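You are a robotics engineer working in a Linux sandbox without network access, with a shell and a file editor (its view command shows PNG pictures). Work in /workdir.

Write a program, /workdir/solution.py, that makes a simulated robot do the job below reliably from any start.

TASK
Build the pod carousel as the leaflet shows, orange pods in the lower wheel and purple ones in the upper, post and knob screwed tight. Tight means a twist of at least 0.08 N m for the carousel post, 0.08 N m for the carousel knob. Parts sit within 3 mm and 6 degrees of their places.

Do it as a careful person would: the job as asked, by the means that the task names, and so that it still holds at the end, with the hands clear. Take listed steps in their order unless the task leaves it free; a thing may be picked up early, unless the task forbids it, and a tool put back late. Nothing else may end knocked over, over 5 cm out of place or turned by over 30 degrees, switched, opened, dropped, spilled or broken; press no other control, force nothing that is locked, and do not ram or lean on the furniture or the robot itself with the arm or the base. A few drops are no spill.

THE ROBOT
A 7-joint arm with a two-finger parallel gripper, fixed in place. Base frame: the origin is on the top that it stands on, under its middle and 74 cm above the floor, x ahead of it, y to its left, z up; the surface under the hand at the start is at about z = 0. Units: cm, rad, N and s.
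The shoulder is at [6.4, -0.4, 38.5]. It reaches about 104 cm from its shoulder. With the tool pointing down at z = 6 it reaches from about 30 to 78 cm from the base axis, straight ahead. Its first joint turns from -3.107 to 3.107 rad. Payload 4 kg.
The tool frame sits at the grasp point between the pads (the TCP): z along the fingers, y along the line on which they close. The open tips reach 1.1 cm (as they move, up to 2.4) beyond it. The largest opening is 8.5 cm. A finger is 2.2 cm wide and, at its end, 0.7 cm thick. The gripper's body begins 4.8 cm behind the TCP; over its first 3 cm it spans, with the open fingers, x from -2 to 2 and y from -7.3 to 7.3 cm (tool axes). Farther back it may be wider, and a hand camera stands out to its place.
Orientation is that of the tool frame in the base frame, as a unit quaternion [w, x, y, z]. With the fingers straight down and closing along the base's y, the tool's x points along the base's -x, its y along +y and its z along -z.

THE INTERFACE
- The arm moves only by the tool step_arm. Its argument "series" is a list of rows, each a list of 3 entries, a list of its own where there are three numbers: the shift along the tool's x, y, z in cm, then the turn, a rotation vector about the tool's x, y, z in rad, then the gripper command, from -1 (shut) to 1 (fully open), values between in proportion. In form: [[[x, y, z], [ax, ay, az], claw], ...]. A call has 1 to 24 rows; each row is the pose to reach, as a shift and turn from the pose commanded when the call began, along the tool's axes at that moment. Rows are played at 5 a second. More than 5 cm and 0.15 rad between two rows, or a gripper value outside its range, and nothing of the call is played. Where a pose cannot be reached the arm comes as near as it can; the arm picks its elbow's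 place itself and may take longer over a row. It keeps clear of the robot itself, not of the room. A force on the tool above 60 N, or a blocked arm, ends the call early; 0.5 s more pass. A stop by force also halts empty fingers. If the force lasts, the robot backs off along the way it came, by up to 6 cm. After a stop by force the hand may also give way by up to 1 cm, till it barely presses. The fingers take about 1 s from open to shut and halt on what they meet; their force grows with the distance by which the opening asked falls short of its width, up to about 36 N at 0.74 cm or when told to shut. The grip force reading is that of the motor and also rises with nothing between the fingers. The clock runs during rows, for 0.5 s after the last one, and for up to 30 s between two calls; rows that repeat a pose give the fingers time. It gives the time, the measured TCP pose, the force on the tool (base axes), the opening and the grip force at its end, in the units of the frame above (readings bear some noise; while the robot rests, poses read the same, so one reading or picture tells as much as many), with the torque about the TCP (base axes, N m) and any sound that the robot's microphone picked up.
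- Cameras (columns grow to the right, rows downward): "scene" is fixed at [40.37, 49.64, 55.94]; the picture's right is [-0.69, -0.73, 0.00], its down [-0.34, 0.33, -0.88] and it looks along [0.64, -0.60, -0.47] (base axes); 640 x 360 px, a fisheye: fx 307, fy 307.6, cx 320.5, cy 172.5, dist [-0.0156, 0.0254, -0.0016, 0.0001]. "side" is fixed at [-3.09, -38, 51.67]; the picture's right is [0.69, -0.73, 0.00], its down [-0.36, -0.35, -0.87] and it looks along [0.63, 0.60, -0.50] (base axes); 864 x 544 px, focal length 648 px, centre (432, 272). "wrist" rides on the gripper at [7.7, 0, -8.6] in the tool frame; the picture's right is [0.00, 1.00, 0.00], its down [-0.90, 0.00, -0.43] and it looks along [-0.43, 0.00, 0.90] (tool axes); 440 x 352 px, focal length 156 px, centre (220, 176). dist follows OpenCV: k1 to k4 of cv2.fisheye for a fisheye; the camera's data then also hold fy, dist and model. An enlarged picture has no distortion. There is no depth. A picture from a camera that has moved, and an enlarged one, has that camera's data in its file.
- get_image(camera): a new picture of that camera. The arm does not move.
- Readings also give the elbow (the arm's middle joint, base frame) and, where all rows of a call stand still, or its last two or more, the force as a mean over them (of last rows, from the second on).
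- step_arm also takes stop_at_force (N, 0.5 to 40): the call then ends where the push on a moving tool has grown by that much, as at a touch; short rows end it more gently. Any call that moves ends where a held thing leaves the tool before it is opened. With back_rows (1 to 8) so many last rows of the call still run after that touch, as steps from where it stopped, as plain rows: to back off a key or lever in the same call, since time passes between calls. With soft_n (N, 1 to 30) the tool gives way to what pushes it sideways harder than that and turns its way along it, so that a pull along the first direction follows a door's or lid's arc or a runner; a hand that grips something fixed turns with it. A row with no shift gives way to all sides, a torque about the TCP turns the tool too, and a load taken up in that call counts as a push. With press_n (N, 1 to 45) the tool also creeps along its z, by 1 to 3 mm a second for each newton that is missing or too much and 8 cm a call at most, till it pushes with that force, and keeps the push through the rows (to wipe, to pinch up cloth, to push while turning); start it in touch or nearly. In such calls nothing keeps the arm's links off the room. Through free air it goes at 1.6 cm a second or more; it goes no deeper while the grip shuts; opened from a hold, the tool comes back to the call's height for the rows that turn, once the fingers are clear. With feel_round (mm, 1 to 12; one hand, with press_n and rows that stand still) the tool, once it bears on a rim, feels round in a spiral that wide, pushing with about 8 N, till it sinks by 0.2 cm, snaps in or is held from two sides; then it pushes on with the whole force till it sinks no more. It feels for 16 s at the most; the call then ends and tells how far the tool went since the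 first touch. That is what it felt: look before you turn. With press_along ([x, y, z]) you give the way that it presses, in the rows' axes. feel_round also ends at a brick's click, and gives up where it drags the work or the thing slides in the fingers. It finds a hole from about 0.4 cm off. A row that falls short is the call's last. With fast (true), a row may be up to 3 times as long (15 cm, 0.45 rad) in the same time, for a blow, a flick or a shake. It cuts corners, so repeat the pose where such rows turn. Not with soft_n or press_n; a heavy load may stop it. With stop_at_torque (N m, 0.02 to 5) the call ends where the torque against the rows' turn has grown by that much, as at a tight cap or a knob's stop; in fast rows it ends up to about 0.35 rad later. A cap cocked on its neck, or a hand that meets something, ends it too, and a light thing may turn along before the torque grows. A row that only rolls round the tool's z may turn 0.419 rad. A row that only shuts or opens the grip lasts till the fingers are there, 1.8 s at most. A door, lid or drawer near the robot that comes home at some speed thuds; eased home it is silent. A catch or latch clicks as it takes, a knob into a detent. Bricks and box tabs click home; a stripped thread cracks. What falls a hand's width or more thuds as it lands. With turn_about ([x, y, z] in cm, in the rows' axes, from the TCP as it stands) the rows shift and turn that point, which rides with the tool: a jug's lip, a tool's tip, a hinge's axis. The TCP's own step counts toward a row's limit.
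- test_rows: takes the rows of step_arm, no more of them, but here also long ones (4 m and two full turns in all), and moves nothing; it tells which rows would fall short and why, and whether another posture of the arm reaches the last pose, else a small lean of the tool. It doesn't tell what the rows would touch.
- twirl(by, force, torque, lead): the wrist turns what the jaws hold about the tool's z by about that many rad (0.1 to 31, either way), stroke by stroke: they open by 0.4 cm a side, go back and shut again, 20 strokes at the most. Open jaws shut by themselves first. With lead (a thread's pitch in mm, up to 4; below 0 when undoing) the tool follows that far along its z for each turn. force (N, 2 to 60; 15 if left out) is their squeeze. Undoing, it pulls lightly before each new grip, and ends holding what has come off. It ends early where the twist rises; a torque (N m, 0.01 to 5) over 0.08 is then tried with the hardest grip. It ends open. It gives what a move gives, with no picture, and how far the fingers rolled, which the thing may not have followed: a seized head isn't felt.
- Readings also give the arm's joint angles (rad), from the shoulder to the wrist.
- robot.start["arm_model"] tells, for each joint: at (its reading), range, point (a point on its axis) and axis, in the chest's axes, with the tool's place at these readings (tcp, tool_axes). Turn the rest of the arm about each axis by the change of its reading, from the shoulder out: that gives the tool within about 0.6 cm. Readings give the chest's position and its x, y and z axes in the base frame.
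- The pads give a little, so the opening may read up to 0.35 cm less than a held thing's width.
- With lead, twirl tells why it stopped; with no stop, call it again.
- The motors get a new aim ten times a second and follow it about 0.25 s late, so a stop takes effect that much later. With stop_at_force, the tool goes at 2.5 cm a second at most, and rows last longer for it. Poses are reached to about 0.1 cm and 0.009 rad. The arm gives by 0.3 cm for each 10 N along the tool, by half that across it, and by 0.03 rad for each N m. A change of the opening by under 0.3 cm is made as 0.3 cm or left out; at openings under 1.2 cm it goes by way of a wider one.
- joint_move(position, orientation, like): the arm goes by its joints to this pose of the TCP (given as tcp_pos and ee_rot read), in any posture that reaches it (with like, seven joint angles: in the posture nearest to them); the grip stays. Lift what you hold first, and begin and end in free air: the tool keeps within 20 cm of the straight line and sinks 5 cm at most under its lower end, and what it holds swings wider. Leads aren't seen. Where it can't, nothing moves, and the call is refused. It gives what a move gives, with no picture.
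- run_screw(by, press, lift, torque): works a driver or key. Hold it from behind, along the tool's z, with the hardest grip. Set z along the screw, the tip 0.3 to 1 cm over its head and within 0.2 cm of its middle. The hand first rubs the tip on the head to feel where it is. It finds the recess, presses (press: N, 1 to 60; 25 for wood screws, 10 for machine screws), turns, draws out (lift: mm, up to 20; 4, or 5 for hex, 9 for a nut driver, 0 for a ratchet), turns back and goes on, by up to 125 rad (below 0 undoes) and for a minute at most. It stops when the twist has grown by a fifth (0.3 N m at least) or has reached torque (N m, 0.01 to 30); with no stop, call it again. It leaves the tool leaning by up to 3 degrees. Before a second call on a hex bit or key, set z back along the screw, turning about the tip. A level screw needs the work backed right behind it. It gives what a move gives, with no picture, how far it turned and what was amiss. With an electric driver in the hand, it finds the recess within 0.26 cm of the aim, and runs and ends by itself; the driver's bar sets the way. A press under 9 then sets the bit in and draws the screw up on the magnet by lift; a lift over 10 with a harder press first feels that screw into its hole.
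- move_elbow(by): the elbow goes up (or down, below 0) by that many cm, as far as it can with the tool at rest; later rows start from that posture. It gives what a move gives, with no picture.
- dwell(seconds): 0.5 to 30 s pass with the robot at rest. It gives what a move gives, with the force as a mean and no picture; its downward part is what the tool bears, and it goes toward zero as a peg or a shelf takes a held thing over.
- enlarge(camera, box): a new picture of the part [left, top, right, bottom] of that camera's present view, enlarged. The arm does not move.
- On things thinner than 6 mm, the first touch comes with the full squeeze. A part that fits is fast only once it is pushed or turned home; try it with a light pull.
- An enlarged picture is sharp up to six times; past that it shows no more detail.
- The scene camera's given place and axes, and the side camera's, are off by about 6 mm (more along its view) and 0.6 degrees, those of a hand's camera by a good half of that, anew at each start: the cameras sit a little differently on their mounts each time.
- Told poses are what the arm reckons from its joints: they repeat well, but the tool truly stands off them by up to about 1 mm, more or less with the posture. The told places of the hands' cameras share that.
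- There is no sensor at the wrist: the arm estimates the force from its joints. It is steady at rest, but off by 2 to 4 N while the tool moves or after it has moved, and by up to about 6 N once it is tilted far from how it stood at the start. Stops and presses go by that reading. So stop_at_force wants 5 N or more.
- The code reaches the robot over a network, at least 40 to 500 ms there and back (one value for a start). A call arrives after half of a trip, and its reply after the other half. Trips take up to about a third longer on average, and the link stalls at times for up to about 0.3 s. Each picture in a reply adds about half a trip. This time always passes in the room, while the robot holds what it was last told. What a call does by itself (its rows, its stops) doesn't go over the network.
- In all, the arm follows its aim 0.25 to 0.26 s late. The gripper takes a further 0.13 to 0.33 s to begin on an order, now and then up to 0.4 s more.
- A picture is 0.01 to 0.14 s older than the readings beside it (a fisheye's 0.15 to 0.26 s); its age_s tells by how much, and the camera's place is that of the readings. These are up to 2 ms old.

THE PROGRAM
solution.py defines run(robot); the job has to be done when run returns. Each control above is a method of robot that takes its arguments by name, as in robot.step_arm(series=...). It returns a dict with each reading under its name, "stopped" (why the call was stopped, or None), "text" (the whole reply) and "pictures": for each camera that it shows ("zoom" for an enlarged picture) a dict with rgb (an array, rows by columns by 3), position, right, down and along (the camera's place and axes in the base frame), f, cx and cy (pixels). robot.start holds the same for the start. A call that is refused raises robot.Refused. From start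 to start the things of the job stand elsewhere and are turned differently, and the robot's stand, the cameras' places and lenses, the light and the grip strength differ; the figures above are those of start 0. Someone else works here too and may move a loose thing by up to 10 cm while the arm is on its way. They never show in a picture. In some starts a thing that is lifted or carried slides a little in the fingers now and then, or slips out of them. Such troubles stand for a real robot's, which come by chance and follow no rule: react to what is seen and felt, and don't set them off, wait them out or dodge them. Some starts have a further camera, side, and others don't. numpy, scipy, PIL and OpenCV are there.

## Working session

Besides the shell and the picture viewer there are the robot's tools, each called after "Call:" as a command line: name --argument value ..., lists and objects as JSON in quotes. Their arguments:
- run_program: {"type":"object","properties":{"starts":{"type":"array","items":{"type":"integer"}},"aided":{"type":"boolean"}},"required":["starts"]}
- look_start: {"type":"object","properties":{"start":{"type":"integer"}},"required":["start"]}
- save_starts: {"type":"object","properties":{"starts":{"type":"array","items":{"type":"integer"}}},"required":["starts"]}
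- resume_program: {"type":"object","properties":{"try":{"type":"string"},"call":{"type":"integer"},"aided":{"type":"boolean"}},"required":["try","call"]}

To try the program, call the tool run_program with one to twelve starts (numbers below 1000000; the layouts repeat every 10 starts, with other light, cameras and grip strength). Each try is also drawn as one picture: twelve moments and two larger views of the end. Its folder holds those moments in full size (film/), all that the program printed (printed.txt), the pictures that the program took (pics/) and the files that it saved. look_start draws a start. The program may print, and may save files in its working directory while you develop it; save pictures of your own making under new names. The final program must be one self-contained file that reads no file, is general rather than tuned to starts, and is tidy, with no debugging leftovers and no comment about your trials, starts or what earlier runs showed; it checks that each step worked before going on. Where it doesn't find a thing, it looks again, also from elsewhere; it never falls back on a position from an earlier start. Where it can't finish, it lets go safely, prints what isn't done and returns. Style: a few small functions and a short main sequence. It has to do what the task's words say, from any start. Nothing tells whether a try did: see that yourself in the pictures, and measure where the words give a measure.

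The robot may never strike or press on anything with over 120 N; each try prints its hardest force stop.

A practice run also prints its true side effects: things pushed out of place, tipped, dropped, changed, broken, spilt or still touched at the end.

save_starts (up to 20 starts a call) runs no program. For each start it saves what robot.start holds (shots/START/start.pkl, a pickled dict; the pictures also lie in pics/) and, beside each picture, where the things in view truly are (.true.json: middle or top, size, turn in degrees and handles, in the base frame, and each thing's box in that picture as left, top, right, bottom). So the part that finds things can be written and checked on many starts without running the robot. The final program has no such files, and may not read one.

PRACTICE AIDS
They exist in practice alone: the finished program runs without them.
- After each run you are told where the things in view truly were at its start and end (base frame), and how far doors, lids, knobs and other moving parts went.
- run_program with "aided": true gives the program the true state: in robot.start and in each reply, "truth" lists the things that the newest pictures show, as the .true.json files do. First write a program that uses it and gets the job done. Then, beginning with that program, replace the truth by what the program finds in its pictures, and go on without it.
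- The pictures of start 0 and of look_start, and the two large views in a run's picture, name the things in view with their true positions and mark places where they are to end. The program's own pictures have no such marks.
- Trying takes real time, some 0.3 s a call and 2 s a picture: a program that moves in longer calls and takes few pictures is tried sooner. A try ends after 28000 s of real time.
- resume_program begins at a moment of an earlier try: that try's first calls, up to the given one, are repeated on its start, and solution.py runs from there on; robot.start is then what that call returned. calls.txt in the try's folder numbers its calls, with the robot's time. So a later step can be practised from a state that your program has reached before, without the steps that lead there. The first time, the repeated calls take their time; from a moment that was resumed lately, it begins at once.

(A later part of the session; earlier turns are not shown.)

```bash
cd /workdir; sed -n 1,300p src/f_job.py
```

```text
# ---------------------------------------------------------------- getting one's bearings

TILES = [[0, 24, 220, 200], [220, 24, 440, 200]]
CALIBRATION_POSES = [(135, 0, (7.7, 0, 33)), (120, 0, (0, 0, 14)), (70, 0, (7, 9, 15)), (30, 25, (0, 0, 19)),
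                     (0, 0, (10, 0, 17)), (-50, 0, (1, 0, 13)), (-90, 0, (7, -9, 15)), (-120, 25, (3, 0, 15))]


def sweep(arm, xy, yaws, frames):
    """Pictures taken while the hand turns round high over a place."""
    out = np.subtract(xy[:2], SHOULDER[:2])
    xy = SHOULDER[:2] + out * np.clip(norm(out), 32, 58) / norm(out)
    views = []
    for yaw in sorted(yaws, reverse=bool(arm.q[6] > 0)):
        for q in chain(arm.q, joints(shift([*xy, 38]) @ pointing(heading(out) + yaw * DEG, 0)))[1:]:
            arm.swing(q)
        views += [arm.picture(frame) for frame in frames]
    return views


def wood_colour(views, point, share):
    """The table's colour round a point, taken at this percentile of the pixels there."""
    ground = GROUND[norm(GROUND - point * [1, 1, 0], axis=1) < 30]
    samples = []
    for view in views:
        pixels = view.project(ground)
        column, row = pixels[view.inside(pixels)].astype(int).T
        samples.append(view.image[row, column, 1:][~view.hand_mask()[row, column]])
    return np.percentile(np.vstack(samples), share, axis=0)


def find_foot(arm):
    here = place_of(arm.pose)
    arm.line(lifted(arm.aim, 36))
    for angle, frames in product((0, 30, -30, 60, -60), ([None], TILES)):
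        place = carry(turn(Z, angle * DEG), [here * 42 / norm(here[:2]) if angle else here])[0]
        views = sweep(arm, place, (-135, -45, 45, 135), frames)
        wood = wood_colour(views, place, 70)
        feet = [foot for view in views for foot in detect(view, wood, view.hand_mask(), [], [(FOOT, 0)])]
        for foot in sorted(feet, key=lambda foot: -foot.match)[:2]:
            sweep(arm, foot.middle, [np.copysign(144, arm.q[6])], [])
            view = arm.zoom([foot], 3)
            if settle(view, foot, 1.0) and fit(view, [foot], [0.3, 0.3, 0.8, 0, 0, 0]) > 0.4:
                return foot
    raise GiveUp('the foot was not found')


def calibrate(arm, foot):
    """Finds the camera's true place on the hand and the table's level, from how the foot looks from several sides."""
    relief, sights = arm.room.relief(), []
    for yaw, lean, aim in CALIBRATION_POSES:
        yaws = heading(foot.middle) + np.add(yaw, (0, 15, -15, 30, -30)) * DEG
        tools = shift(foot.middle) @ pointing(yaws, lean * DEG) @ shift(np.negative(aim))
        safe = [tool for tool in tools[strain(tools, 0) < 2] if not relief.danger(carry(tool, arm.body()))]
        if safe:
            arm.travel(safe[0])
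            view, seen = arm.zoom([foot]), Thing(FOOT, foot.pose)
            if fit(view, [seen], [0.5, 0.5, 0.5, 0, 0, 0]) and fit(view, [seen], [0.1, 0.1, 0.2, 0, 0, 0]) > 0.45:
                sights.append((view.told, carry(inv(view.camera), [seen.point(1)])[0]))
    if len(sights) < 5:
        raise Retry('too few views of the foot')

    def misfit(x):
        misses = []
        for told, seen in sights:
            miss, way = carry(inv(told @ shift(x[:3]) @ turn(x[3:6])), [x[6:]])[0] - seen, seen / norm(seen)
            misses.append((miss - 0.75 * way * (miss @ way)) / (0.001 * norm(seen)))
        return np.concatenate([*misses, x[:3] / 0.5, x[3:6] / 0.007, [(x[8] - 1) / 0.15]])

    x = least_squares(misfit, [0] * 6 + [*foot.point(1)], loss='soft_l1').x
    arm.mount, arm.datum, foot.pose = shift(x[:3]) @ turn(x[3:6]), up(1 - x[8]), shift([*x[6:8], 0])
    arm.pose, arm.aim = arm.datum @ arm.pose, arm.datum @ arm.aim


def survey(arm):
    """Finds the foot, calibrates the camera on it and maps the table."""
    foot = find_foot(arm)
    views = sweep(arm, foot.middle, range(-144, 145, 72), TILES)
    wood = wood_colour(views, foot.middle, 58)
    arm.room = Room([foot], wood).mapped(views)
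    calibrate(arm, foot)
    for view in views:
        view.camera = arm.datum @ view.told @ arm.mount
    arm.room = Room([foot], wood, arm.room.find_leaflet(views)).mapped(views)
    arm.surveyed = True


def look_round(arm, place):
    if arm.look_at(place, [], (32, 38)):
        arm.room.see(arm.picture([95, 0, 345, 200]))
        arm.room.see(arm.picture())


def search(arm, shape):
    """A loose part of this shape; if none is known, looks round the table for one."""
    room, looked = arm.room, []
    while not any(thing.shape is shape for thing in room.loose):
        places = GROUND[(room.clearings() > 4) & (norm(GROUND - room.stack[0].middle, axis=1) < 55)]
        for place in looked:
            places = places[norm(places - place, axis=1) > 17]
        if len(places) < 20:
            room.doubted.clear()
            raise Retry(f'no {shape.name} was found')
        hints = [thing.middle for thing in room.missed + room.doubted if thing.shape is shape] or [room.stack[0].middle]
        looked.append(places[KDTree(hints).query(places)[0].argmin()])
        if len(looked) > 1:
            room.upset.add(shape)
        look_round(arm, looked[-1])
    relief, parts = room.relief(), [thing for thing in room.loose if thing.shape is shape]
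    return max(parts, key=lambda part: part.match + (0.02 if shape in PODS else -0.002) * norm(part.middle)
               - 9 * np.isinf(awkwardness(relief, part)))


def confirm(arm, part):
    """Looks at the part and its neighbours from where the hand is; returns it as it lies now, if it is there."""
    room = arm.room
    room.see(arm.picture())
    for near in room.like(part)[:1]:
        view, seen = arm.zoom([near], 1.5), Thing(part.shape, near.pose)
        others = [thing for thing in room.loose + room.stack if thing is not near and norm(thing.middle - part.middle) < 20]
        settle(view, seen, 0.3, others)
        if settle(view, seen, 0.08, others) > 0.36 and visible_edges(view, [seen], others)[2] > 0.4:
            near.pose, near.match, near.blur = seen.pose, seen.match, seen.blur
            return near


def examine(arm, part, eyes):
    """Looks at a doubtful part from two more sides; returns it, or forgets it if it does not show."""
    for _ in range(2):
        if arm.look_at(part.middle, eyes) and (seen := confirm(arm, part)):
            return seen
    for thing in arm.room.like(part):
        arm.room.loose.remove(thing)
        arm.room.doubted.append(thing)


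def pods_in(wheel, stack):
    return [thing for thing in stack if thing.shape in PODS and abs(thing.pose[2, 3] - wheel.pose[2, 3]) < 1]


def cups_of(wheel):
    return wheel.pose @ shift(CUPS + 0.35 * Z)


def fit_carousel(view, stack, others):
    """Fits the place of the carousel and the turn of each wheel; returns how well they match."""
    fit(view, stack, [0.3, 0.3, 0, 0, 0, 0.06], others)
    for wheel in (thing for thing in stack if thing.shape is WHEEL):
        tier = [wheel] + pods_in(wheel, stack)
        rest = others + [thing for thing in stack if thing not in tier]
        if visible_edges(view, tier, rest)[2] > 0.3:
            fit(view, tier, [0, 0, 0, 0, 0, 0.06], rest)
    return fit(view, stack, [0.05, 0.05, 0, 0, 0, 0], others)


def carousel_in_place(arm):
    """Whether the carousel, seen from where the hand is, stands as it is believed to."""
    stack, view = arm.room.stack, arm.zoom(arm.room.stack)
    seen = [Thing(thing.shape, thing.pose) for thing in stack]
    before, after = match(view, stack, arm.load), fit_carousel(view, seen, arm.load)
    moved = max(norm(thing.middle - old.middle) for thing, old in zip(seen, stack))
    return after > 0.33 and (moved < 0.25 or after < before + 0.05)


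def trace_carousel(view, stack, others):
    """The stack, moved to the place and turn nearby at which it matches the view best."""
    steps, found = box(range(-13, 14), range(-13, 14), [0]), []
    for angle in range(-40, 50, 10) if any(thing.shape is WHEEL for thing in stack) else [0]:
        turned = shift(stack[0].middle) @ turn(Z, angle * DEG) @ shift(-stack[0].middle)
        points, normals, _ = visible_edges(view, [Thing(thing.shape, turned @ thing.pose) for thing in stack], others)
        if len(points) > 20:
            fine, rough = (view.edge(view.project(points + steps[:, None]), normals, blur).mean(1) for blur in (2.0, 8.0))
            for step in steps[np.argsort(0.5 * rough - fine)[:3]]:
                seen = [Thing(thing.shape, shift(step) @ turned @ thing.pose) for thing in stack]
                found.append((fit(view, seen, [0.4, 0.4, 0, 0, 0, 0.06], others), seen))
    return max(found, key=lambda option: option[0])[1] if found else stack


def locate_carousel(arm, eyes):
    """Goes to look down on the carousel and corrects its place; returns the view."""
    stack = seen = arm.room.stack
    for attempt in range(4):
        if arm.look_at(seen[0].point(12 if len(stack) > 1 else 2), eyes, (30, 36) if attempt else (21, 26, 32)):
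            seen = trace_carousel(arm.picture(), stack, arm.load) if attempt else stack
            seen, view = [Thing(thing.shape, thing.pose) for thing in seen], arm.zoom(seen)
            if fit_carousel(view, seen, arm.load) > 0.37:
                stack[:] = seen
                return view
    raise Retry('the carousel was not seen')


def shows(view, part, stack):
    """Whether the view shows a part in its place on the carousel; a pod's place in its cup is corrected."""
    others = [thing for thing in stack if norm(thing.middle - part.middle) > 0.5 or thing.shape is not part.shape]
    seen = Thing(part.shape, part.pose)
    score = fit(view, [seen], [0.08, 0.08, 0, 0, 0, 0], others)
    if score > 0.5 and part.shape in PODS and norm(seen.middle - part.middle) < 0.35:
        part.pose = seen.pose
    return score > 0.41


def inspect(arm):
    """Looks whether the last parts are on the carousel, from up to three sides, and strikes out those that are not."""
    room, eyes = arm.room, []
    wheels = [k for k, thing in enumerate(room.stack) if thing.shape is WHEEL]
    doubtful = {len(room.stack) - 1, *range(wheels[-1] + 1 if wheels else 99, len(room.stack))} - {0}
    for _ in range(3):
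        view = locate_carousel(arm, eyes)
        doubtful = {k for k in doubtful if not shows(view, room.stack[k], room.stack)}
        if not doubtful:
            return
    for k in sorted(doubtful, reverse=True):
        room.note_fall(room.stack.pop(k))
    raise Retry('a part is missing from the carousel')


def look_after(arm, part):
    """Looks where a part has fallen: on the table, and on the carousel if that was under it."""
    room = arm.room
    look_round(arm, part.middle * [1, 1, 0])
    if norm((part.middle - room.stack[0].middle)[:2]) < 9 + part.shape.radius:
        view = locate_carousel(arm, [])
        if part.shape is still_to_do(room.stack)[0]:
            seats = carousel_seats(room.stack, part.shape)
            landed = Thing(part.shape, seats.poses[norm(place_of(seats.poses - part.pose), axis=1).argmin()], 0.5)
            if norm((landed.middle - part.middle)[:2]) < 1.5 and shows(view, landed, room.stack):
                (room.loose if seats.screwed else room.stack).append(landed)
        inspect(arm)


# ---------------------------------------------------------------- planning holds and places

SPINS = np.arange(0, 360, 15) * DEG
HOVER, LIFT, CLEAR = 7.0, 2.5, 1.5
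POST_TOP = 14.95


def grasps(part, fine=False):
    """The tool poses that close across the part, with the finger tips just clear of what lies under them."""
    axis, (height, width) = part.pose[:3, 2], part.grip
    if part.lying:
        yaws, rolls = heading(axis) + np.array([0, np.pi]), np.arange(-24, 25, 12) * DEG
        heights = (3.5, 6, 9) if part.shape is POST else [height]
    else:
        step = 90 if part.shape is WHEEL else 5 if fine else 15
        yaws, rolls, heights = heading(part.pose[:3, 0]) + np.arange(45, 405, step) * DEG, [0], [height]
    yaw, roll, lean, height = box(yaws, rolls, np.arange(-60, 71, 5 if fine else 10) * DEG, heights).T
    tools = shift(place_of(part.pose @ up(height))) @ turn(Z, yaw) @ turn(X, roll) @ pointing(0, lean) @ up(1.1 - tip(width))
    lowest = carry(tools, box((-1.1, 1.1), (-width / 2 - 1.15, width / 2 + 1.15), [tip(width)]))[..., 2].min(1)
    rise = np.maximum(0, (1.05 if part.shape is WHEEL else 0.2) - lowest)
    return (up(rise) @ tools)[rise < 1.1 * (np.cos(lean) + abs(np.sin(lean))) - 0.3]


def hold_of(tool, part):
    """The part's pose in the hand. A round part counts as turned about its axis until it is square to the fingers."""
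    hold = inv(tool) @ part.pose
    return hold if part.shape is WHEEL else hold @ turn(Z, -np.arctan2(hold[1, 0], hold[1, 1]))


def rate(relief, tools, opening, rise):
    """The cost of working at these tool poses and of rising from them."""
    cost = strain(tools, rise) + 1.5 * (1 + tools[:, 2, 2]) + 0.5 * np.maximum(-tools[:, 2, 0], 0) + 25 * abs(tools[:, 2, 1])
    some = np.isfinite(cost)
    cost[some] += relief.crowding(carry(tools[some], hand_points(round(opening, 1))))
    return cost


def awkwardness(relief, part, slant=np.pi):
    """The least cost of taking a part with the hand at most so far off its axis."""
    tools = grasps(part)
    tools = tools[tools[:, :3, 2] @ part.pose[:3, 2] <= -np.cos(slant)]
    return rate(relief, tools, part.grip[1] + 0.9, HOVER).min()


@dataclass
class Seats:
    """Poses at which a part may be put down, their costs, and the length of the straight way down to them."""
    poses: np.ndarray
    costs: np.ndarray
    run_in: float
    screwed: bool = False

    def best(self, relief, shape, hold, effort=None):
        """The least cost, and its seat, for a part that has this pose in the hand."""
        if self.screwed and (hold[2, 2] > -np.cos(2 * DEG) or norm(hold[:2, 3]) > 0.25):
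            return np.inf, None
        tools = self.poses @ inv(hold)
        cost = self.costs + rate(relief, tools, shape.grip[1] + 0.8, max(self.run_in + CLEAR, 5))
        if effort:
            cost += effort(up(self.run_in + CLEAR) @ tools)
        return cost.min(), self.poses[cost.argmin()]


def carousel_seats(stack, shape):
    """Where the next part goes."""
    wheels = [thing for thing in stack if thing.shape is WHEEL]
    if shape in PODS:
        pods = pods_in(wheels[-1], stack)
        cups = [cup for cup in cups_of(wheels[-1]) if all(norm(place_of(cup - pod.pose)) > 3 for pod in pods)]
```

```bash
cd /workdir; sed -n 300,600p src/f_job.py
```

```text
        cups = [cup for cup in cups_of(wheels[-1]) if all(norm(place_of(cup - pod.pose)) > 3 for pod in pods)]
        poses = np.concatenate([cup @ turn(Z, SPINS) for cup in cups])
        return Seats(poses, np.zeros(len(poses)), 1.3)
    spins = heading(wheels[0].pose[:3, 0]) + SPINS[::6] if shape is WHEEL and wheels else SPINS
    level = sum({FOOT: 1.85, POST: 1.4}.get(thing.shape, thing.shape.height) for thing in stack if thing.shape not in PODS)
    level, top = {POST: (level, FOOT.height), KNOB: (POST_TOP - 1, POST_TOP)}.get(shape, (level, POST_TOP))
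    return Seats(shift(place_of(stack[0].pose)) @ up(level) @ turn(Z, spins), 0 * spins, top - level, shape in THREADS)


def table_seats(room, part, tilt):
    """Bare places where the part can be put down, with the cost of taking it up again in a better hold."""
    shape, foot = part.shape, room.stack[0]
    relief = room.relief(part, [Thing(CAROUSEL, foot.pose)])
    spare = room.clearings() - (7 if tilt and shape is POST else shape.radius)
    cost = (0.015 * norm(GROUND - part.middle, axis=1) + 0.3 * np.maximum(7 - spare, 0) + 99 * (spare < 1.5)
            + 0.15 * np.maximum(abs(norm(GROUND - SHOULDER * X, axis=1) - 53) - 7, 0)
            + 0.3 * np.maximum(20 - norm(GROUND - foot.middle, axis=1), 0)
            + 0.3 * np.maximum(25 - distances(relief.at(GROUND, 3) < 20), 0) + 0.25 * np.maximum(15 - distances(~room.floor), 0))
    poses, costs = [], []
    for _ in range(7):
        k = cost.argmin()
        for yaw in heading(GROUND[k]) + np.array([90, 130, -90, -130] if tilt else [0]) * DEG:
            seat = resting(shape, tilt, yaw, GROUND[k])
            spins = SPINS[::12 if tilt else 2]
            poses += list(seat.pose @ turn(Z, spins))
            costs += len(spins) * [cost[k] + awkwardness(relief, seat, (2 if shape in THREADS and not tilt else 63) * DEG)]
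        cost[norm(GROUND - GROUND[k], axis=1) < 9] = 99
    return Seats(np.array(poses), np.array(costs), 1.0)


def ways_on(room, part):
    """Where a part can go once it is held, each with the cost of the detour: to its place, or to be taken afresh."""
    if part.shape is still_to_do(room.stack)[0]:
        yield 0, carousel_seats(room.stack, part.shape)
    yield 8, table_seats(room, part, 0)
    for tilt in part.shape.rests:
        if tilt % 180:
            yield 18, table_seats(room, part, tilt)


def plan_grasp(arm, part, limit):
    """The tool pose and opening with which to take the part, if possible so that it can go straight to its place."""
    room, shape, tools = arm.room, part.shape, grasps(part, limit > 10)
    relief, cleared = room.relief(), room.relief(part)
    openings = part.grip[1] + np.array([1.6, 0.9])
    costs = np.array([rate(relief, tools, opening, HOVER) for opening in openings]) + [[0], [0.7]]
    costs = np.where(costs < limit, costs + arm.effort(up(HOVER) @ tools) + 0.1 * norm(place_of(tools) - part.middle, axis=1),
                     np.inf)
    total = np.full(costs.shape, np.inf)
    for detour, seats in ways_on(room, part):
        known = {}
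        for k in np.flatnonzero(costs.min(0) + detour < total.min()):
            hold = hold_of(tools[k], part)
            key = tuple(hold[:3, 2:].round(1).ravel() + 0)
            if key not in known:
                known[key] = seats.best(cleared, shape, hold)[0]
            total[:, k] = np.minimum(total[:, k], costs[:, k] + detour + known[key])
        if total.min() < costs.min() + detour + 8:
            break
    width, k = np.unravel_index(total.argmin(), total.shape)
    return (tools[k], openings[width]) if np.isfinite(total.min()) else (None, None)


def in_the_way(room):
    """A part to move before its time, if any: one that the carousel will hem in, or one that hems in the next part."""
    foot, (due, *later) = room.stack[0], still_to_do(room.stack)
    now, then = room.relief(), room.relief(also=[Thing(CAROUSEL, foot.pose)])
    for part in room.loose:
        if part.shape in later and part.shape is not BEARING and norm(part.middle - foot.middle) < 25:
            if awkwardness(now, part) + 10 < min(awkwardness(then, part), 25):
                return part
    parts = [part for part in room.loose if part.shape is due]
    if not any(np.isfinite(awkwardness(now, part)) for part in parts):
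        for part, other in product(parts, room.loose):
            if other is not part and np.isfinite(awkwardness(now, other) + awkwardness(room.relief(other), part)):
                return other


# ---------------------------------------------------------------- handling

THREADS = {POST: (1.25, 17), KNOB: (1.0, 25)}   # the pitch in mm, and the least turn that brings the part home
TIGHT = 0.15
NUDGES = np.array([(0, 0), (0, 0), (1, 0), (-1, 0), (0, 1), (0, -1), (2, 0), (-2, 0)]) @ [0.17 * X, 0.17 * Y]


def approach(arm, shape, part):
    """Brings the hand over the part, or any of this shape; returns it, just seen, and the tool pose and opening to take it."""
    seen, eyes = None, []
    for _ in range(8):
        part = part or search(arm, shape)
        tool, opening = plan_grasp(arm, part, 6 * 2 ** len(eyes))
        if opening and seen and close(arm.aim, up(HOVER) @ tool):
            return part, tool, opening
        if opening:
            arm.travel(up(HOVER) @ tool)
            arm.grip(opening)
        seen = opening and confirm(arm, part)
        part = seen or examine(arm, part, eyes)
    raise Retry(f'found no hold on the {shape.name}')


def take(arm, shape, part):
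    """Lifts the part, or any of this shape, off the table."""
    part, tool, opening = approach(arm, shape, part)
    width = part.grip[1]
    arm.grip(opening)
    force = 7 if arm.room.relief().to_leaflet(carry(tool, arm.body())).min() > 0 else 15
    arm.line(up(HOVER - 3) @ tool, force)
    if arm.line(tool, force) or close(arm.pose, tool, 0.45):
        arm.grip(width - 0.3 if shape in PODS else 0)
    if not (-0.18 if shape in PODS else -0.45) < arm.opening - width < 0.3:
        arm.grip(opening)
        arm.line(up(HOVER) @ tool)
        arm.failed.append(up(HOVER) @ tool)
        raise Retry(f'the fingers missed the {shape.name}')
    arm.room.loose.remove(part)
    arm.held = Thing(shape, hold_of(arm.pose, part))
    arm.held.pose = shift(-arm.held.middle * Y) @ arm.held.pose
    arm.line(up(LIFT) @ tool)


def check_hold(arm):
    """Looks whether the part has slid in the fingers and, if so, measures how it sits now."""
    shape, believed, view = arm.held.shape, arm.load[0], arm.zoom(arm.load, 1.8)
    axis, pivot, spin = arm.held.pose[:3, 2], arm.pose @ up(tip(arm.opening) - 1.1), 0.015 * (shape is WHEEL)
    axes = arm.pose @ turn(Y, np.arctan2(axis[0], axis[2]))
    best = still = fit(view, [Thing(shape, believed.pose)], [0.03, 0.03, 0.03, 0, 0.003, spin], axes=axes)
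    for pitch, (x, z) in product((0, 0.2, -0.2), ((0, 0), (0, 0.7), (0.6, 0), (-0.6, 0))):
        seen = Thing(shape, pivot @ shift([x, 0, z]) @ turn(Y, pitch) @ inv(pivot) @ believed.pose)
        fit(view, [seen], [0.2, 0.04, 0.2, 0, 0.05, 2 * spin], axes=axes)
        score = fit(view, [seen], [0.06, 0.02, 0.06, 0, 0.02, spin], axes=axes) - 0.04 * norm(seen.middle - believed.middle)
        if score > max(best, still + 0.08):
            best, arm.held.pose = score, inv(arm.pose) @ seen.pose


def bring(arm, seats):
    """Carries the held part over the best of the seats; returns that, and whether the part was there already."""
    cost, seat = seats.best(arm.room.relief(), arm.held.shape, arm.held.pose, arm.effort)
    if not np.isfinite(cost):
        raise Retry(f'no way to put the {arm.held.shape.name} down')
    goal = up(seats.run_in + CLEAR) @ seat @ inv(arm.held.pose)
    there = close(arm.aim, goal)
    arm.carry_to(goal)
    return seat, there


def lower(arm, seat, gap, force):
    """Lowers the held part until it is gap over its seat or touches; returns the height that is left."""
    tool = seat @ inv(arm.held.pose)
    if arm.load[0].pose[2, 3] < seat[2, 3] + 1 or arm.line(up(0.7) @ tool, force, 0.3):
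        arm.line(up(gap) @ tool, 6, 0.15)
    return arm.load[0].pose[2, 3] - seat[2, 3]


def release(arm, rise):
    shape, arm.held = arm.held.shape, None
    arm.grip(shape.grip[1] + 0.8)
    arm.line(up(rise) @ arm.aim)


def set_aside(arm, seats):
    """Puts the held part down on the table."""
    for attempt in range(4):
        seat, there = bring(arm, seats)
        if attempt and there:
            break
        check_hold(arm)
    part = Thing(arm.held.shape, seat, 0.5)
    lower(arm, seat, -1.0, 7)
    release(arm, HOVER)
    arm.room.upset.add(part.shape)
    arm.room.loose.append(part)


def insert(arm, seats, seat, nudge):
    """Lowers the held part into its seat, aiming off by a nudge; if it does not go in, lifts it out again."""
    shape, above = arm.held.shape, arm.aim
    aimed = shift(turn(Z, heading(np.cross(Z, above[:3, 1])))[:3, :3] @ nudge) @ seat
    arm.line(up(seats.run_in + 0.4) @ aimed @ inv(arm.held.pose))
    gap, force, enough = (0.1, 7, 0.5) if shape in PODS else (0.1, 7, 0.8) if seats.screwed else (-0.3, 12, 0.35)
    left = lower(arm, aimed, gap, force)
    if enough < left < seats.run_in - 1.15:
        left = lower(arm, shift(place_of(arm.load[0].pose - aimed) * [1, 1, 0]) @ aimed, gap, force)
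    seated = (0.25 if seats.screwed else -1) < left <= enough
    if not seated:
        arm.line(up(seats.run_in + CLEAR - left) @ arm.aim)
    return seated


def screw(arm):
    """Turns the held part down its thread until it is tight."""
    shape, arm.held = arm.held.shape, None
    (pitch, least), rolled = THREADS[shape], 0
    for _ in range(7):
        reply = arm.robot.twirl(by=31, force=20, torque=TIGHT, lead=pitch)
        arm.finish(reply, arm.aim)
        rolled += reply['fingers rolled']
        tight = 'rose to the torque' in reply['text']
        if tight and (rolled > least or reply['fingers rolled'] < 0.5):
            break
    arm.aim = arm.pose
    arm.grip(shape.grip[1] + 1.6)
    arm.line(up(HOVER) @ arm.aim)
    if not (tight and rolled > least):
        raise GiveUp(f'the {shape.name} could not be screwed tight')


def mount(arm):
    """Puts the held part in its place on the carousel."""
    shape, stack, nudges, checked = arm.held.shape, arm.room.stack, iter(NUDGES), False
    for _ in range(2 * len(NUDGES)):
        seats = carousel_seats(stack, shape)
        seat, there = bring(arm, seats)
        if checked and there and insert(arm, seats, seat, next(nudges, NUDGES[0])):
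            break
        check_hold(arm)
        if not carousel_in_place(arm):
            locate_carousel(arm, [])
        checked = True
    else:
        raise Retry(f'the {shape.name} did not go into place')
    if seats.screwed:
        screw(arm)
    else:
        release(arm, max(seats.run_in + CLEAR, 5))
    stack.append(Thing(shape, seat))


def best_way(arm, ways):
    """The cheapest of the ways on for the held part."""
    relief, options = arm.room.relief(), []
    for detour, seats in ways:
        options.append((detour + seats.best(relief, arm.held.shape, arm.held.pose)[0], detour, seats))
        if options[-1][0] < detour + 8:
            break
    return min(options, key=lambda option: option[:2])[1:]


def advance(arm, shape):
    """Fetches a part and mounts it or, where the hold or the time does not suit that, puts it down to be taken afresh."""
    if arm.room.fallen and not arm.held:
        return look_after(arm, arm.room.fallen.pop())
    if not arm.held:
        early = in_the_way(arm.room)
        take(arm, early.shape if early else shape, early)
    detour, seats = best_way(arm, ways_on(arm.room, arm.load[0]))
    if detour:
        set_aside(arm, seats)
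    else:
        mount(arm)
        inspect(arm)


# ---------------------------------------------------------------- the job

ORDER = [FOOT, POST, BEARING, WHEEL] + 4 * [ORANGE] + [SLEEVE, WHEEL] + 4 * [PURPLE] + [KNOB]


def still_to_do(stack):
    shapes = ORDER.copy()
    for thing in stack:
        shapes.remove(thing.shape)
    return shapes


def build(arm):
    tries = Counter()
    while shapes := still_to_do(arm.room.stack):
        tries[len(shapes)] += 1
        if tries[len(shapes)] > 16:
            raise GiveUp(f'the {shapes[0].name} could not be mounted')
        try:
            advance(arm, shapes[0]) if arm.surveyed else survey(arm)
        except Retry as trouble:
            print('Trying again:', trouble)


def stand_clear(arm):
    """Puts down whatever is still held and lifts the hand away."""
    with suppress(Retry):
        if arm.held:
            set_aside(arm, best_way(arm, [way for way in ways_on(arm.room, arm.load[0]) if way[0]])[1])
    with suppress(Retry):
        if arm.held:
            arm.line(up(-np.vstack(arm.load[0].pieces)[:, 2].min()) @ arm.aim, force=7)
            release(arm, HOVER)
    arm.line(lifted(arm.aim, 30))


def run(robot):
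    arm = Arm(robot, Room([], None))
    try:
        build(arm)
    except GiveUp as trouble:
        print(f'Not finished: {trouble}. Not mounted:', ', '.join(shape.name for shape in still_to_do(arm.room.stack)))
    stand_clear(arm)
```

```bash
cd /workdir; cat lib.py; cat v.py; cat st.py; cat build.py; cat sub.py
```

```text
exec(open('/workdir/v.py').read().split("\nif __name__")[0])
exec(open('/workdir/tmp/t25.py').read().split("\nif __name__")[0].split("\n",1)[1])
import re
def wire(im,v,B,k,col):
    for a in B:
        for b in B:
            if (abs(a-b)>1e-6).sum()==1:
                P=np.linspace(a,b,30); z=carry(inv(v.camera),P)[:,2]; u=((v.project(P[z>3])+.5)*k).astype(np.int32)
                if len(u)>1: cv2.polylines(im,[u],False,col,1,cv2.LINE_AA)
def tagged(runs,tag):
    for run in runs:
        for d in sorted(glob.glob(f'/workdir/runs/{run}*')):
            if not os.path.exists(d+'/views.pkl'): continue
            R=load(d.split('/')[-1])
            for l in open(d+'/trace.txt'):
                m=re.search(r'= (%s) .*?pic(\d+)'%tag,l)
                if m and int(m[2]) in R: r=R[int(m[2])]; r['run']=d.split('/')[-1]; r['tag']=m[1]; yield r
def true_of(r,th):
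    c=[t for t in r['truth'] if NAMES.get(t['name']) is th.shape]
    return min(c,key=lambda t:norm(th.middle-t['centre'])) if c else None
def at_view(run,pic,step=None):
    r=load(run)[pic]; arm=restore(f'/workdir/runs/{run}*/state_{step or r["step"]}_*')
    arm.room.loose=[Thing(BY[n],p,.5) for n,p in r['loose']]; arm.room.stack=[Thing(BY[n],p,.5) for n,p in r['stack']]
    arm.aim=arm.pose=r['tool']; arm.q=joints(arm.aim); arm.opening=r['opening']
    arm.held=Thing(BY[r['load'][0][0]],inv(r['tool'])@r['load'][0][1]) if r['load'] else None
    return arm
"""v.py RUN cols w pic pic...  -> tmp/a.png, pictures with the last/best fit drawn"""
exec(open('/workdir/dv.py').read())
BY={s.name:s for s in SHAPES}
import json
def load(run):
    d=glob.glob(f'/workdir/runs/{run}*')[0]; R=pickle.load(open(d+'/views.pkl','rb'))
    F=sorted([f for f in glob.glob(d+'/pics/*.png') if not os.path.basename(f).startswith('000')],key=lambda f:int(os.path.basename(f).split('_')[0]))
    F=[f for f in F if 'wrist' in f or 'zoom' in f]
    for r,f in zip(R,F[len(F)-len(R):]): r['file']=f
    return {r['pic']:r for r in R}
def view_of(r):
    P=json.load(open(r['file'][:-4]+'.json')); P['rgb']=cv2.imread(r['file'])[:,:,::-1].copy()
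    v=View(P,r['tool'],r['opening']); v.told=r['told']; v.camera=r['camera']; v.rgb=P['rgb']; v.truth=r['truth']; return v
def things(L): return [Thing(BY[n],p) for n,p in L]
if __name__=='__main__':
    R=load(sys.argv[1]); ims=[]
    for a in sys.argv[4:]:
        r=R[int(a.rstrip('nb'))]; v=view_of(r); T=[]; m=0
        if r['fits'] and not a.endswith('n'):
            m,L,_=max(r['fits'],key=lambda f:f[0]) if a.endswith('b') else r['fits'][-1]; T=things(L)
        im=overlay(v,T,k=2); cv2.putText(im,f'{a} m{m:.2f}',(5,40),0,1.4,(0,255,255),3); ims.append(im)
    mont(ims,'/workdir/tmp/a.png',int(sys.argv[2]),int(sys.argv[3]))
import sys,re,glob
for run in sys.argv[2:]:
  for d in sorted(glob.glob(f'/workdir/runs/{run}*')):
    print('##',d.split('/')[-1])
    for l in open(d+'/trace.txt'):
        if re.search(sys.argv[1],l):
            l=re.sub(r'<[^>]*>|None| +(?= )',' ',l.rstrip()); l=re.sub(r' +',' ',l).replace('[ ','[').replace(' ]',']')
            print(l[:190])
"""build.py [final] | [dev] [resume RUN STEP] [until N] [extra FILE]"""
import sys,glob,base64,zlib
a=sys.argv[1:]
src=''.join(open(f).read() for f in sorted(glob.glob('/workdir/src/[a-y]_*.py')))
if 'final' not in a:
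    state='None'; until=int(a[a.index('until')+1]) if 'until' in a else 99
    if 'resume' in a:
        i=a.index('resume'); f=glob.glob(f'/workdir/runs/{a[i+1]}*/state_{a[i+2]}_call*.bin')[0]; print(f)
        state=repr(base64.b64encode(open(f,'rb').read()).decode()); state+='\nCALL0='+f.split('_call')[1][:-4]
    i=a.index('inject') if 'inject' in a else 0; src+='\nINJECT,SHARE=%s,%s\nTEST=%s'%(*(a[i+1:i+3] if i else (0,0)),'test' in a)
    src+=f'\n\nCALL0=0\nSTATE={state}\nUNTIL={until}\n'+open('/workdir/src/z_dev.py').read()
    if 'extra' in a: src+=open(a[a.index('extra')+1]).read()
open('/workdir/solution.py','w').write(src)
compile(src,'solution.py','exec')
def sub(f,a,b,n=1):
    f='/workdir/src/'+[x for x in __import__('os').listdir('/workdir/src') if x.startswith(f)][0]
    s=open(f).read(); assert s.count(a)>=1,(f,a); open(f,'w').write(s.replace(a,b,n))
```

```bash
cd /workdir; for r in 015_start41 015_start56; do echo == $r; grep -n "PRINT\|INJECT\|TRUTH\|inject" runs/$r/trace.txt | cut -c1-200 | head -40; done
```

```text
== 015_start41
1:0 0  inject 0.3
147:105 314    INJECT drop <bearing [77.95 23.06  2.99] m0.00>
151:108 320  PRINT Trying again: the bearing left the fingers
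318:188 452    INJECT drop <orange pod [61.88 28.82 11.3 ] m0.00>
319:191 458    TRUTH hazelnut coffee pod [66.3, 37.0, 2.1] tilt 82 nearest known [62.1, 42.2, 2.2]
320:191 458    TRUTH carousel knob [52.5, 26.9, 1.5] tilt 78 nearest known [60.5, 29.4, 1.5]
324:191 458  PRINT Trying again: the orange pod left the fingers
403:227 505    INJECT drop <orange pod [47.56 26.4  11.47] m0.00>
404:230 510    TRUTH hazelnut coffee pod [42.1, 34.0, 2.2] tilt 180 nearest known [47.6, 26.4, 2.2]
408:230 510  PRINT Trying again: the orange pod left the fingers
451:253 538  PRINT Trying again: the fingers missed the orange pod
470:261 550  PRINT Trying again: the fingers missed the orange pod
489:269 562  PRINT Trying again: the fingers missed the orange pod
570:311 631  PRINT Trying again: the fingers missed the orange pod
589:319 643  PRINT Trying again: the fingers missed the orange pod
610:329 662  PRINT Trying again: the fingers missed the orange pod
629:337 676  PRINT Trying again: the fingers missed the orange pod
649:346 697  PRINT Trying again: the fingers missed the orange pod
670:356 719  PRINT Trying again: the fingers missed the orange pod
689:364 730  PRINT Trying again: the fingers missed the orange pod
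708:372 743  PRINT Trying again: the fingers missed the orange pod
727:380 755  PRINT Trying again: the fingers missed the orange pod
751:393 780  PRINT Trying again: the fingers missed the orange pod
766:399 790   TRUTH hazelnut coffee pod [41.6, 34.0, 2.2] tilt 180 nearest known [42.1, 34.0, 2.2]
771:401 793  PRINT Trying again: the fingers missed the orange pod
793:412 811  PRINT Trying again: the fingers missed the orange pod
812:420 824  PRINT Trying again: the fingers missed the orange pod
835:432 842  PRINT Trying again: the fingers missed the orange pod
854:440 854  PRINT Trying again: the fingers missed the orange pod
873:448 867  PRINT Trying again: the fingers missed the orange pod
874:448 867  PRINT Not finished: the orange pod could not be mounted. Not mounted: orange pod, sleeve, wheel, purple pod, purple pod, purple pod, purple pod, knob
877:449 869  PRINT calls 449 pics 118 time 868.9 cpu 64
== 015_start56
1:0 0  inject 0.3
90:77 147    TRUTH carousel knob [42.8, 28.3, 1.5] tilt 77 nearest known [43.0, 27.8, 1.5]
299:176 430    INJECT drop <orange pod [62.9  47.63 11.36] m0.00>
300:179 436    TRUTH hazelnut coffee pod [70.8, 54.6, 2.2] tilt 180 nearest known [63.0, 47.8, 2.2]
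304:179 436  PRINT Trying again: the orange pod left the fingers
330:193 461  PRINT Trying again: the fingers missed the orange pod
350:202 478  PRINT Trying again: the fingers missed the orange pod
372:213 496  PRINT Trying again: the fingers missed the orange pod
391:221 509  PRINT Trying again: the fingers missed the orange pod
410:229 530  PRINT Trying again: the fingers missed the orange pod
433:241 553  PRINT Trying again: the fingers missed the orange pod
448:247 563   TRUTH hazelnut coffee pod [71.2, 54.2, 2.2] tilt 180 nearest known [70.8, 54.6, 2.2]
453:249 566  PRINT Trying again: the fingers missed the orange pod
474:259 590  PRINT Trying again: the fingers missed the orange pod
494:268 606  PRINT Trying again: the fingers missed the orange pod
516:279 633  PRINT Trying again: the fingers missed the orange pod
535:287 646  PRINT Trying again: the fingers missed the orange pod
553:294 657  PRINT Trying again: the fingers missed the orange pod
575:305 680  PRINT Trying again: the fingers missed the orange pod
597:316 699  PRINT Trying again: the fingers missed the orange pod
598:316 699  PRINT Not finished: the orange pod could not be mounted. Not mounted: orange pod, orange pod, orange pod, sleeve, wheel, purple pod, purple pod, purple pod, purple pod, knob
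601:317 701  PRINT calls 317 pics 84 time 700.8 cpu 44
```

```bash
cd /workdir; sed -n 404,492p runs/015_start41/trace.txt | cut -c1-180; echo; sed -n 304,352p runs/015_start56/trace.txt | cut -c1-180
```

```text
230 510    TRUTH hazelnut coffee pod [42.1, 34.0, 2.2] tilt 180 nearest known [47.6, 26.4, 2.2]
230 510    . joint  p [47.5  15.54 14.17] F [ 0.3  0.8 -1. ] o 4.48 g 0.0 
230 510   !! bring Retry the orange pod left the fingers
230 510  !! mount Retry the orange pod left the fingers
230 510  PRINT Trying again: the orange pod left the fingers
230 510  ======== advance 6 orange pod cpu 32
230 510  look_after <orange pod [47.34 15.64 11.5 ] m0.00>
230 510   look_round [47.34 15.64  0.  ]
231 511    . joint  p [44.29 16.75 23.19] F [ 0.3 -0.5 -0.9] o 4.48 g 0.3 
233 511   locate_carousel ()
234 514    . joint  p [46.75 13.46 24.35] F [ 0.2 -2.3 -1.7] o 4.48 g 0.2 
235 514   = locate_carousel  pic70 m0.58 [51.23 11.82] err[-0.07 -0.08  0.  ] tilt 0/0 err[-0.07 -0.08  0.05] tilt 0/0 yaw 45/45
235 514   shows orange pod 0.19 err[-7.76 -0.1   0.01] tilt 0/0
235 514   inspect
235 514    locate_carousel ()
236 515     . step_  p [46.74 13.49 24.33] F [ 0.  -2.2 -1.5] o 4.48 g 0.1 
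237 515    = locate_carousel  pic71 m0.57 [51.25 11.84] err[-0.05 -0.06  0.  ] tilt 0/0 err[-0.05 -0.06  0.05] tilt 0/0 yaw 45/45
237 515    shows orange pod 0.76 err[-0.08  0.    0.01] tilt 0/0
237 515    shows orange pod 0.75 err[-0.02 -0.08  0.01] tilt 0/0
237 515  ======== advance 6 orange pod cpu 34
237 515  in_the_way
237 515  take orange pod None
237 515   search orange pod
237 515   = search <orange pod [42.07 34.02  2.21] m0.61> 
237 515   plan_grasp <orange pod [42.07 34.02  2.21] m0.61> 6
237 515   = plan_grasp ([42.52 33.45  2.62] yaw-51 lean-40, 5.85) 
238 518   . joint  p [43.94 23.59 16.46] F [1.  0.  1.4] o 4.48 g 0.1 
239 520   . joint  p [42.56 33.41  9.73] F [0.9 1.  0.3] o 4.48 g 0.1 
240 521   . step_  p [42.52 33.48  9.72] F [0.6 1.  1.4] o 5.89 g 0.0 
240 521   confirm <orange pod [42.07 34.02  2.21] m0.61>
242 521   = confirm <orange pod [42.27 33.93  2.21] m0.54> pic73 m0.54 err[ 0.17 -0.07  0.01] tilt 180/180
242 521   plan_grasp <orange pod [42.27 33.93  2.21] m0.54> 6
242 521   = plan_grasp ([42.52 34.62  2.62] yaw69 lean-40, 5.85) 
243 524   . step_  p [42.47 33.45 12.11] F [-0.8  1.   1.2] o 5.89 g 0.0 
244 526   . joint  p [38.65 34.2   9.94] F [ 0.4 -0.8  2.4] o 5.89 g 0.1 
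245 528   . joint  p [42.54 34.65 12.13] F [ 1.  -0.7 -0.2] o 5.89 g 0.0 
246 529   . step_  p [42.55 34.65  9.79] F [1.3 0.1 1.5] o 5.89 g 0.2 
246 529   confirm <orange pod [42.27 33.93  2.21] m0.54>
248 529   = confirm <orange pod [42.16 34.22  2.21] m0.53> pic75 m0.53 err[0.06 0.22 0.01] tilt 180/180
248 529   plan_grasp <orange pod [42.16 34.22  2.21] m0.53> 6
248 529   = plan_grasp ([42.41 34.9   2.62] yaw69 lean-40, 5.85) 
249 532   . step_ stop_at_force=7 p [42.43 34.84  6.71] F [ 1.2 -0.1 -0.1] o 5.89 g 0.1 
250 534   . step_ stop_at_force=7 p [42.41 34.9   2.77] F [ 0.1 -0.4  1.4] o 5.89 g 0.0 
251 535   . step_  p [42.41 34.9   2.76] F [ 0.  -0.7  1.5] o 4.61 g 21.1 
252 537   . step_  p [42.4  34.9   2.75] F [ 0.2 -0.5  1.1] o 5.89 g 0.1 
253 538   . step_  p [42.42 34.9   9.77] F [0.2 0.  0. ] o 5.89 g 0.0 
253 538  !! take Retry the fingers missed the orange pod
253 538  PRINT Trying again: the fingers missed the orange pod
253 538  ======== advance 6 orange pod cpu 36
253 538  in_the_way
253 538  take orange pod None
253 538   search orange pod
253 538   = search <orange pod [42.16 34.22  2.21] m0.53> 
253 538   plan_grasp <orange pod [42.16 34.22  2.21] m0.53> 6
253 538   = plan_grasp ([42.04 34.93  2.62] yaw99 lean-40, 5.85) 
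254 540   . joint  p [42.03 34.93  9.76] F [ 1.1 -0.7  0.7] o 5.89 g 0.0 
254 540   confirm <orange pod [42.16 34.22  2.21] m0.53>
256 540   = confirm <orange pod [42.03 34.2   2.21] m0.50> pic77 m0.50 err[-0.07  0.2   0.01] tilt 180/180
256 540   plan_grasp <orange pod [42.03 34.2   2.21] m0.50> 6
256 540   = plan_grasp ([41.91 34.91  2.62] yaw99 lean-40, 5.85) 
257 543   . step_ stop_at_force=7 p [41.91 34.9   6.7 ] F [ 0.2 -0.4  0.9] o 5.89 g 0.0 
258 545   . step_ stop_at_force=7 p [41.92 34.91  2.74] F [1.4 0.7 1. ] o 5.89 g 0.0 
259 547   . step_  p [41.91 34.9   2.74] F [1.5 0.9 1.1] o 4.61 g 20.6 
260 549   . step_  p [41.92 34.9   2.73] F [1.5 1.  1. ] o 5.89 g 0.2 
261 550   . step_  p [41.86 34.83  9.78] F [0.4 0.4 0.7] o 5.89 g 0.0 
261 550  !! take Retry the fingers missed the orange pod
261 550  PRINT Trying again: the fingers missed the orange pod
261 550  ======== advance 6 orange pod cpu 38
261 550  in_the_way
261 550  take orange pod None
261 550   search orange pod
261 550   = search <orange pod [42.03 34.2   2.21] m0.50> 
261 550   plan_grasp <orange pod [42.03 34.2   2.21] m0.50> 6
261 550   = plan_grasp ([41.67 34.98  2.48] yaw114 lean-50, 5.85) 
262 552   . joint  p [41.62 34.94  9.58] F [-0.5  1.7 -0.2] o 5.89 g 0.1 
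262 552   confirm <orange pod [42.03 34.2   2.21] m0.50>
264 552   = confirm <orange pod [41.88 34.21  2.21] m0.45> pic79 m0.45 err[-0.22  0.21  0.01] tilt 180/180
264 552   plan_grasp <orange pod [41.88 34.21  2.21] m0.45> 6
264 552   = plan_grasp ([41.51 35.    2.48] yaw114 lean-50, 5.85) 
265 555   . step_ stop_at_force=7 p [41.55 34.97  6.61] F [0.5 0.1 2.6] o 5.89 g 0.1 
266 557   . step_ stop_at_force=7 p [41.53 34.99  2.59] F [1.5 1.  1.4] o 5.89 g 0.0 
267 560   . step_  p [41.53 35.    2.58] F [1.5 1.  1.3] o 4.61 g 20.3 
268 561   . step_  p [41.53 35.    2.58] F [1.5 1.3 1.2] o 5.92 g 0.0 
269 562   . step_  p [41.53 35.02  9.66] F [ 0.2  0.5 -0.7] o 5.92 g 0.0 
269 562  !! take Retry the fingers missed the orange pod
269 562  PRINT Trying again: the fingers missed the orange pod
269 562  ======== advance 6 orange pod cpu 39
269 562  in_the_way
269 562  take orange pod None

179 436  PRINT Trying again: the orange pod left the fingers
179 436  ======== advance 5 orange pod cpu 26
179 436  look_after <orange pod [59.76 29.54 10.94] m0.00>
179 436   look_round [59.76 29.54  0.  ]
180 438    . joint  p [61.34 26.75 23.16] F [ 2.6  0.3 -1.3] o 4.52 g 0.1 
182 438  ======== advance 5 orange pod cpu 28
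182 438  in_the_way
182 438  take orange pod None
182 438   search orange pod
182 438   = search <orange pod [70.59 54.23  2.21] m0.48> 
182 438   plan_grasp <orange pod [70.59 54.23  2.21] m0.48> 6
182 438   = plan_grasp ([70.   53.44  2.27] yaw53 lean60, 5.85) 
183 444   . joint  p [72.12 31.62 15.48] F [ 2.5 -2.2 -2.3] o 4.52 g 0.1 
184 447   . joint  p [76.05 41.48 11.24] F [ 2.1 -3.  -0.9] o 4.52 g 0.1 
185 449   . joint  p [69.96 53.45  9.25] F [ 1.4 -4.7 -0.5] o 4.52 g 0.0 
186 451   . step_  p [69.98 53.43  9.3 ] F [ 1.9 -5.2 -1.3] o 5.92 g 0.0 
186 451   confirm <orange pod [70.59 54.23  2.21] m0.48>
188 451   = confirm <orange pod [70.7  54.47  2.21] m0.60> pic58 m0.60 err[-0.1  -0.13  0.01] tilt 180/180
188 451   plan_grasp <orange pod [70.7  54.47  2.21] m0.60> 6
188 451   = plan_grasp ([70.1  53.7   2.27] yaw52 lean60, 5.85) 
189 454   . step_ stop_at_force=7 p [70.13 53.74  6.37] F [ 2.2 -5.6 -0.5] o 5.92 g 0.0 
190 456   . step_ stop_at_force=7 p [70.16 53.7   2.36] F [ 1.6 -4.2 -0.6] o 5.92 g 0.0 
191 458   . step_  p [70.13 53.69  2.32] F [ 2.  -3.5  0.4] o 4.64 g 30.8 
192 460   . step_  p [70.13 53.68  2.31] F [ 2.  -3.7  0.5] o 5.92 g 0.1 
193 461   . step_  p [70.11 53.69  9.3 ] F [ 2.3 -3.3 -0.4] o 5.92 g 0.0 
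193 461  !! take Retry the fingers missed the orange pod
193 461  PRINT Trying again: the fingers missed the orange pod
193 461  ======== advance 5 orange pod cpu 29
193 461  in_the_way
193 461  take orange pod None
193 461   search orange pod
193 461   = search <orange pod [70.7  54.47  2.21] m0.60> 
193 461   plan_grasp <orange pod [70.7  54.47  2.21] m0.60> 6
193 461   = plan_grasp ([69.8  54.1   2.27] yaw22 lean60, 5.85) 
194 465   . joint  p [71.93 55.29 11.18] F [ 1.9 -4.5 -1.5] o 5.92 g 0.0 
195 468   . joint  p [69.74 54.09  9.29] F [ 2.6 -2.4 -1.1] o 5.92 g 0.0 
195 468   confirm <orange pod [70.7  54.47  2.21] m0.60>
197 468   = confirm <orange pod [70.81 54.47  2.21] m0.61> pic60 m0.61 err[-0.09 -0.13  0.01] tilt 180/180
197 468   plan_grasp <orange pod [70.81 54.47  2.21] m0.61> 6
197 468   = plan_grasp ([69.9  54.09  2.27] yaw22 lean60, 5.85) 
198 470   . step_ stop_at_force=7 p [69.92 54.04  6.32] F [ 1.2 -3.4 -0.6] o 5.92 g 0.1 
199 473   . step_ stop_at_force=7 p [69.93 54.02  2.25] F [ 1.6 -3.7 -0.9] o 5.92 g 0.0 
200 475   . step_  p [69.97 54.05  2.38] F [ 1.7 -3.7  0. ] o 4.67 g 30.2 
201 476   . step_  p [69.91 54.1   2.33] F [ 2.1 -3.4 -0.7] o 5.84 g 0.0 
202 478   . step_  p [69.86 54.06  9.33] F [ 1.9 -3.4 -2.4] o 5.84 g 0.1 
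202 478  !! take Retry the fingers missed the orange pod
202 478  PRINT Trying again: the fingers missed the orange pod
202 478  ======== advance 5 orange pod cpu 30
202 478  in_the_way
```

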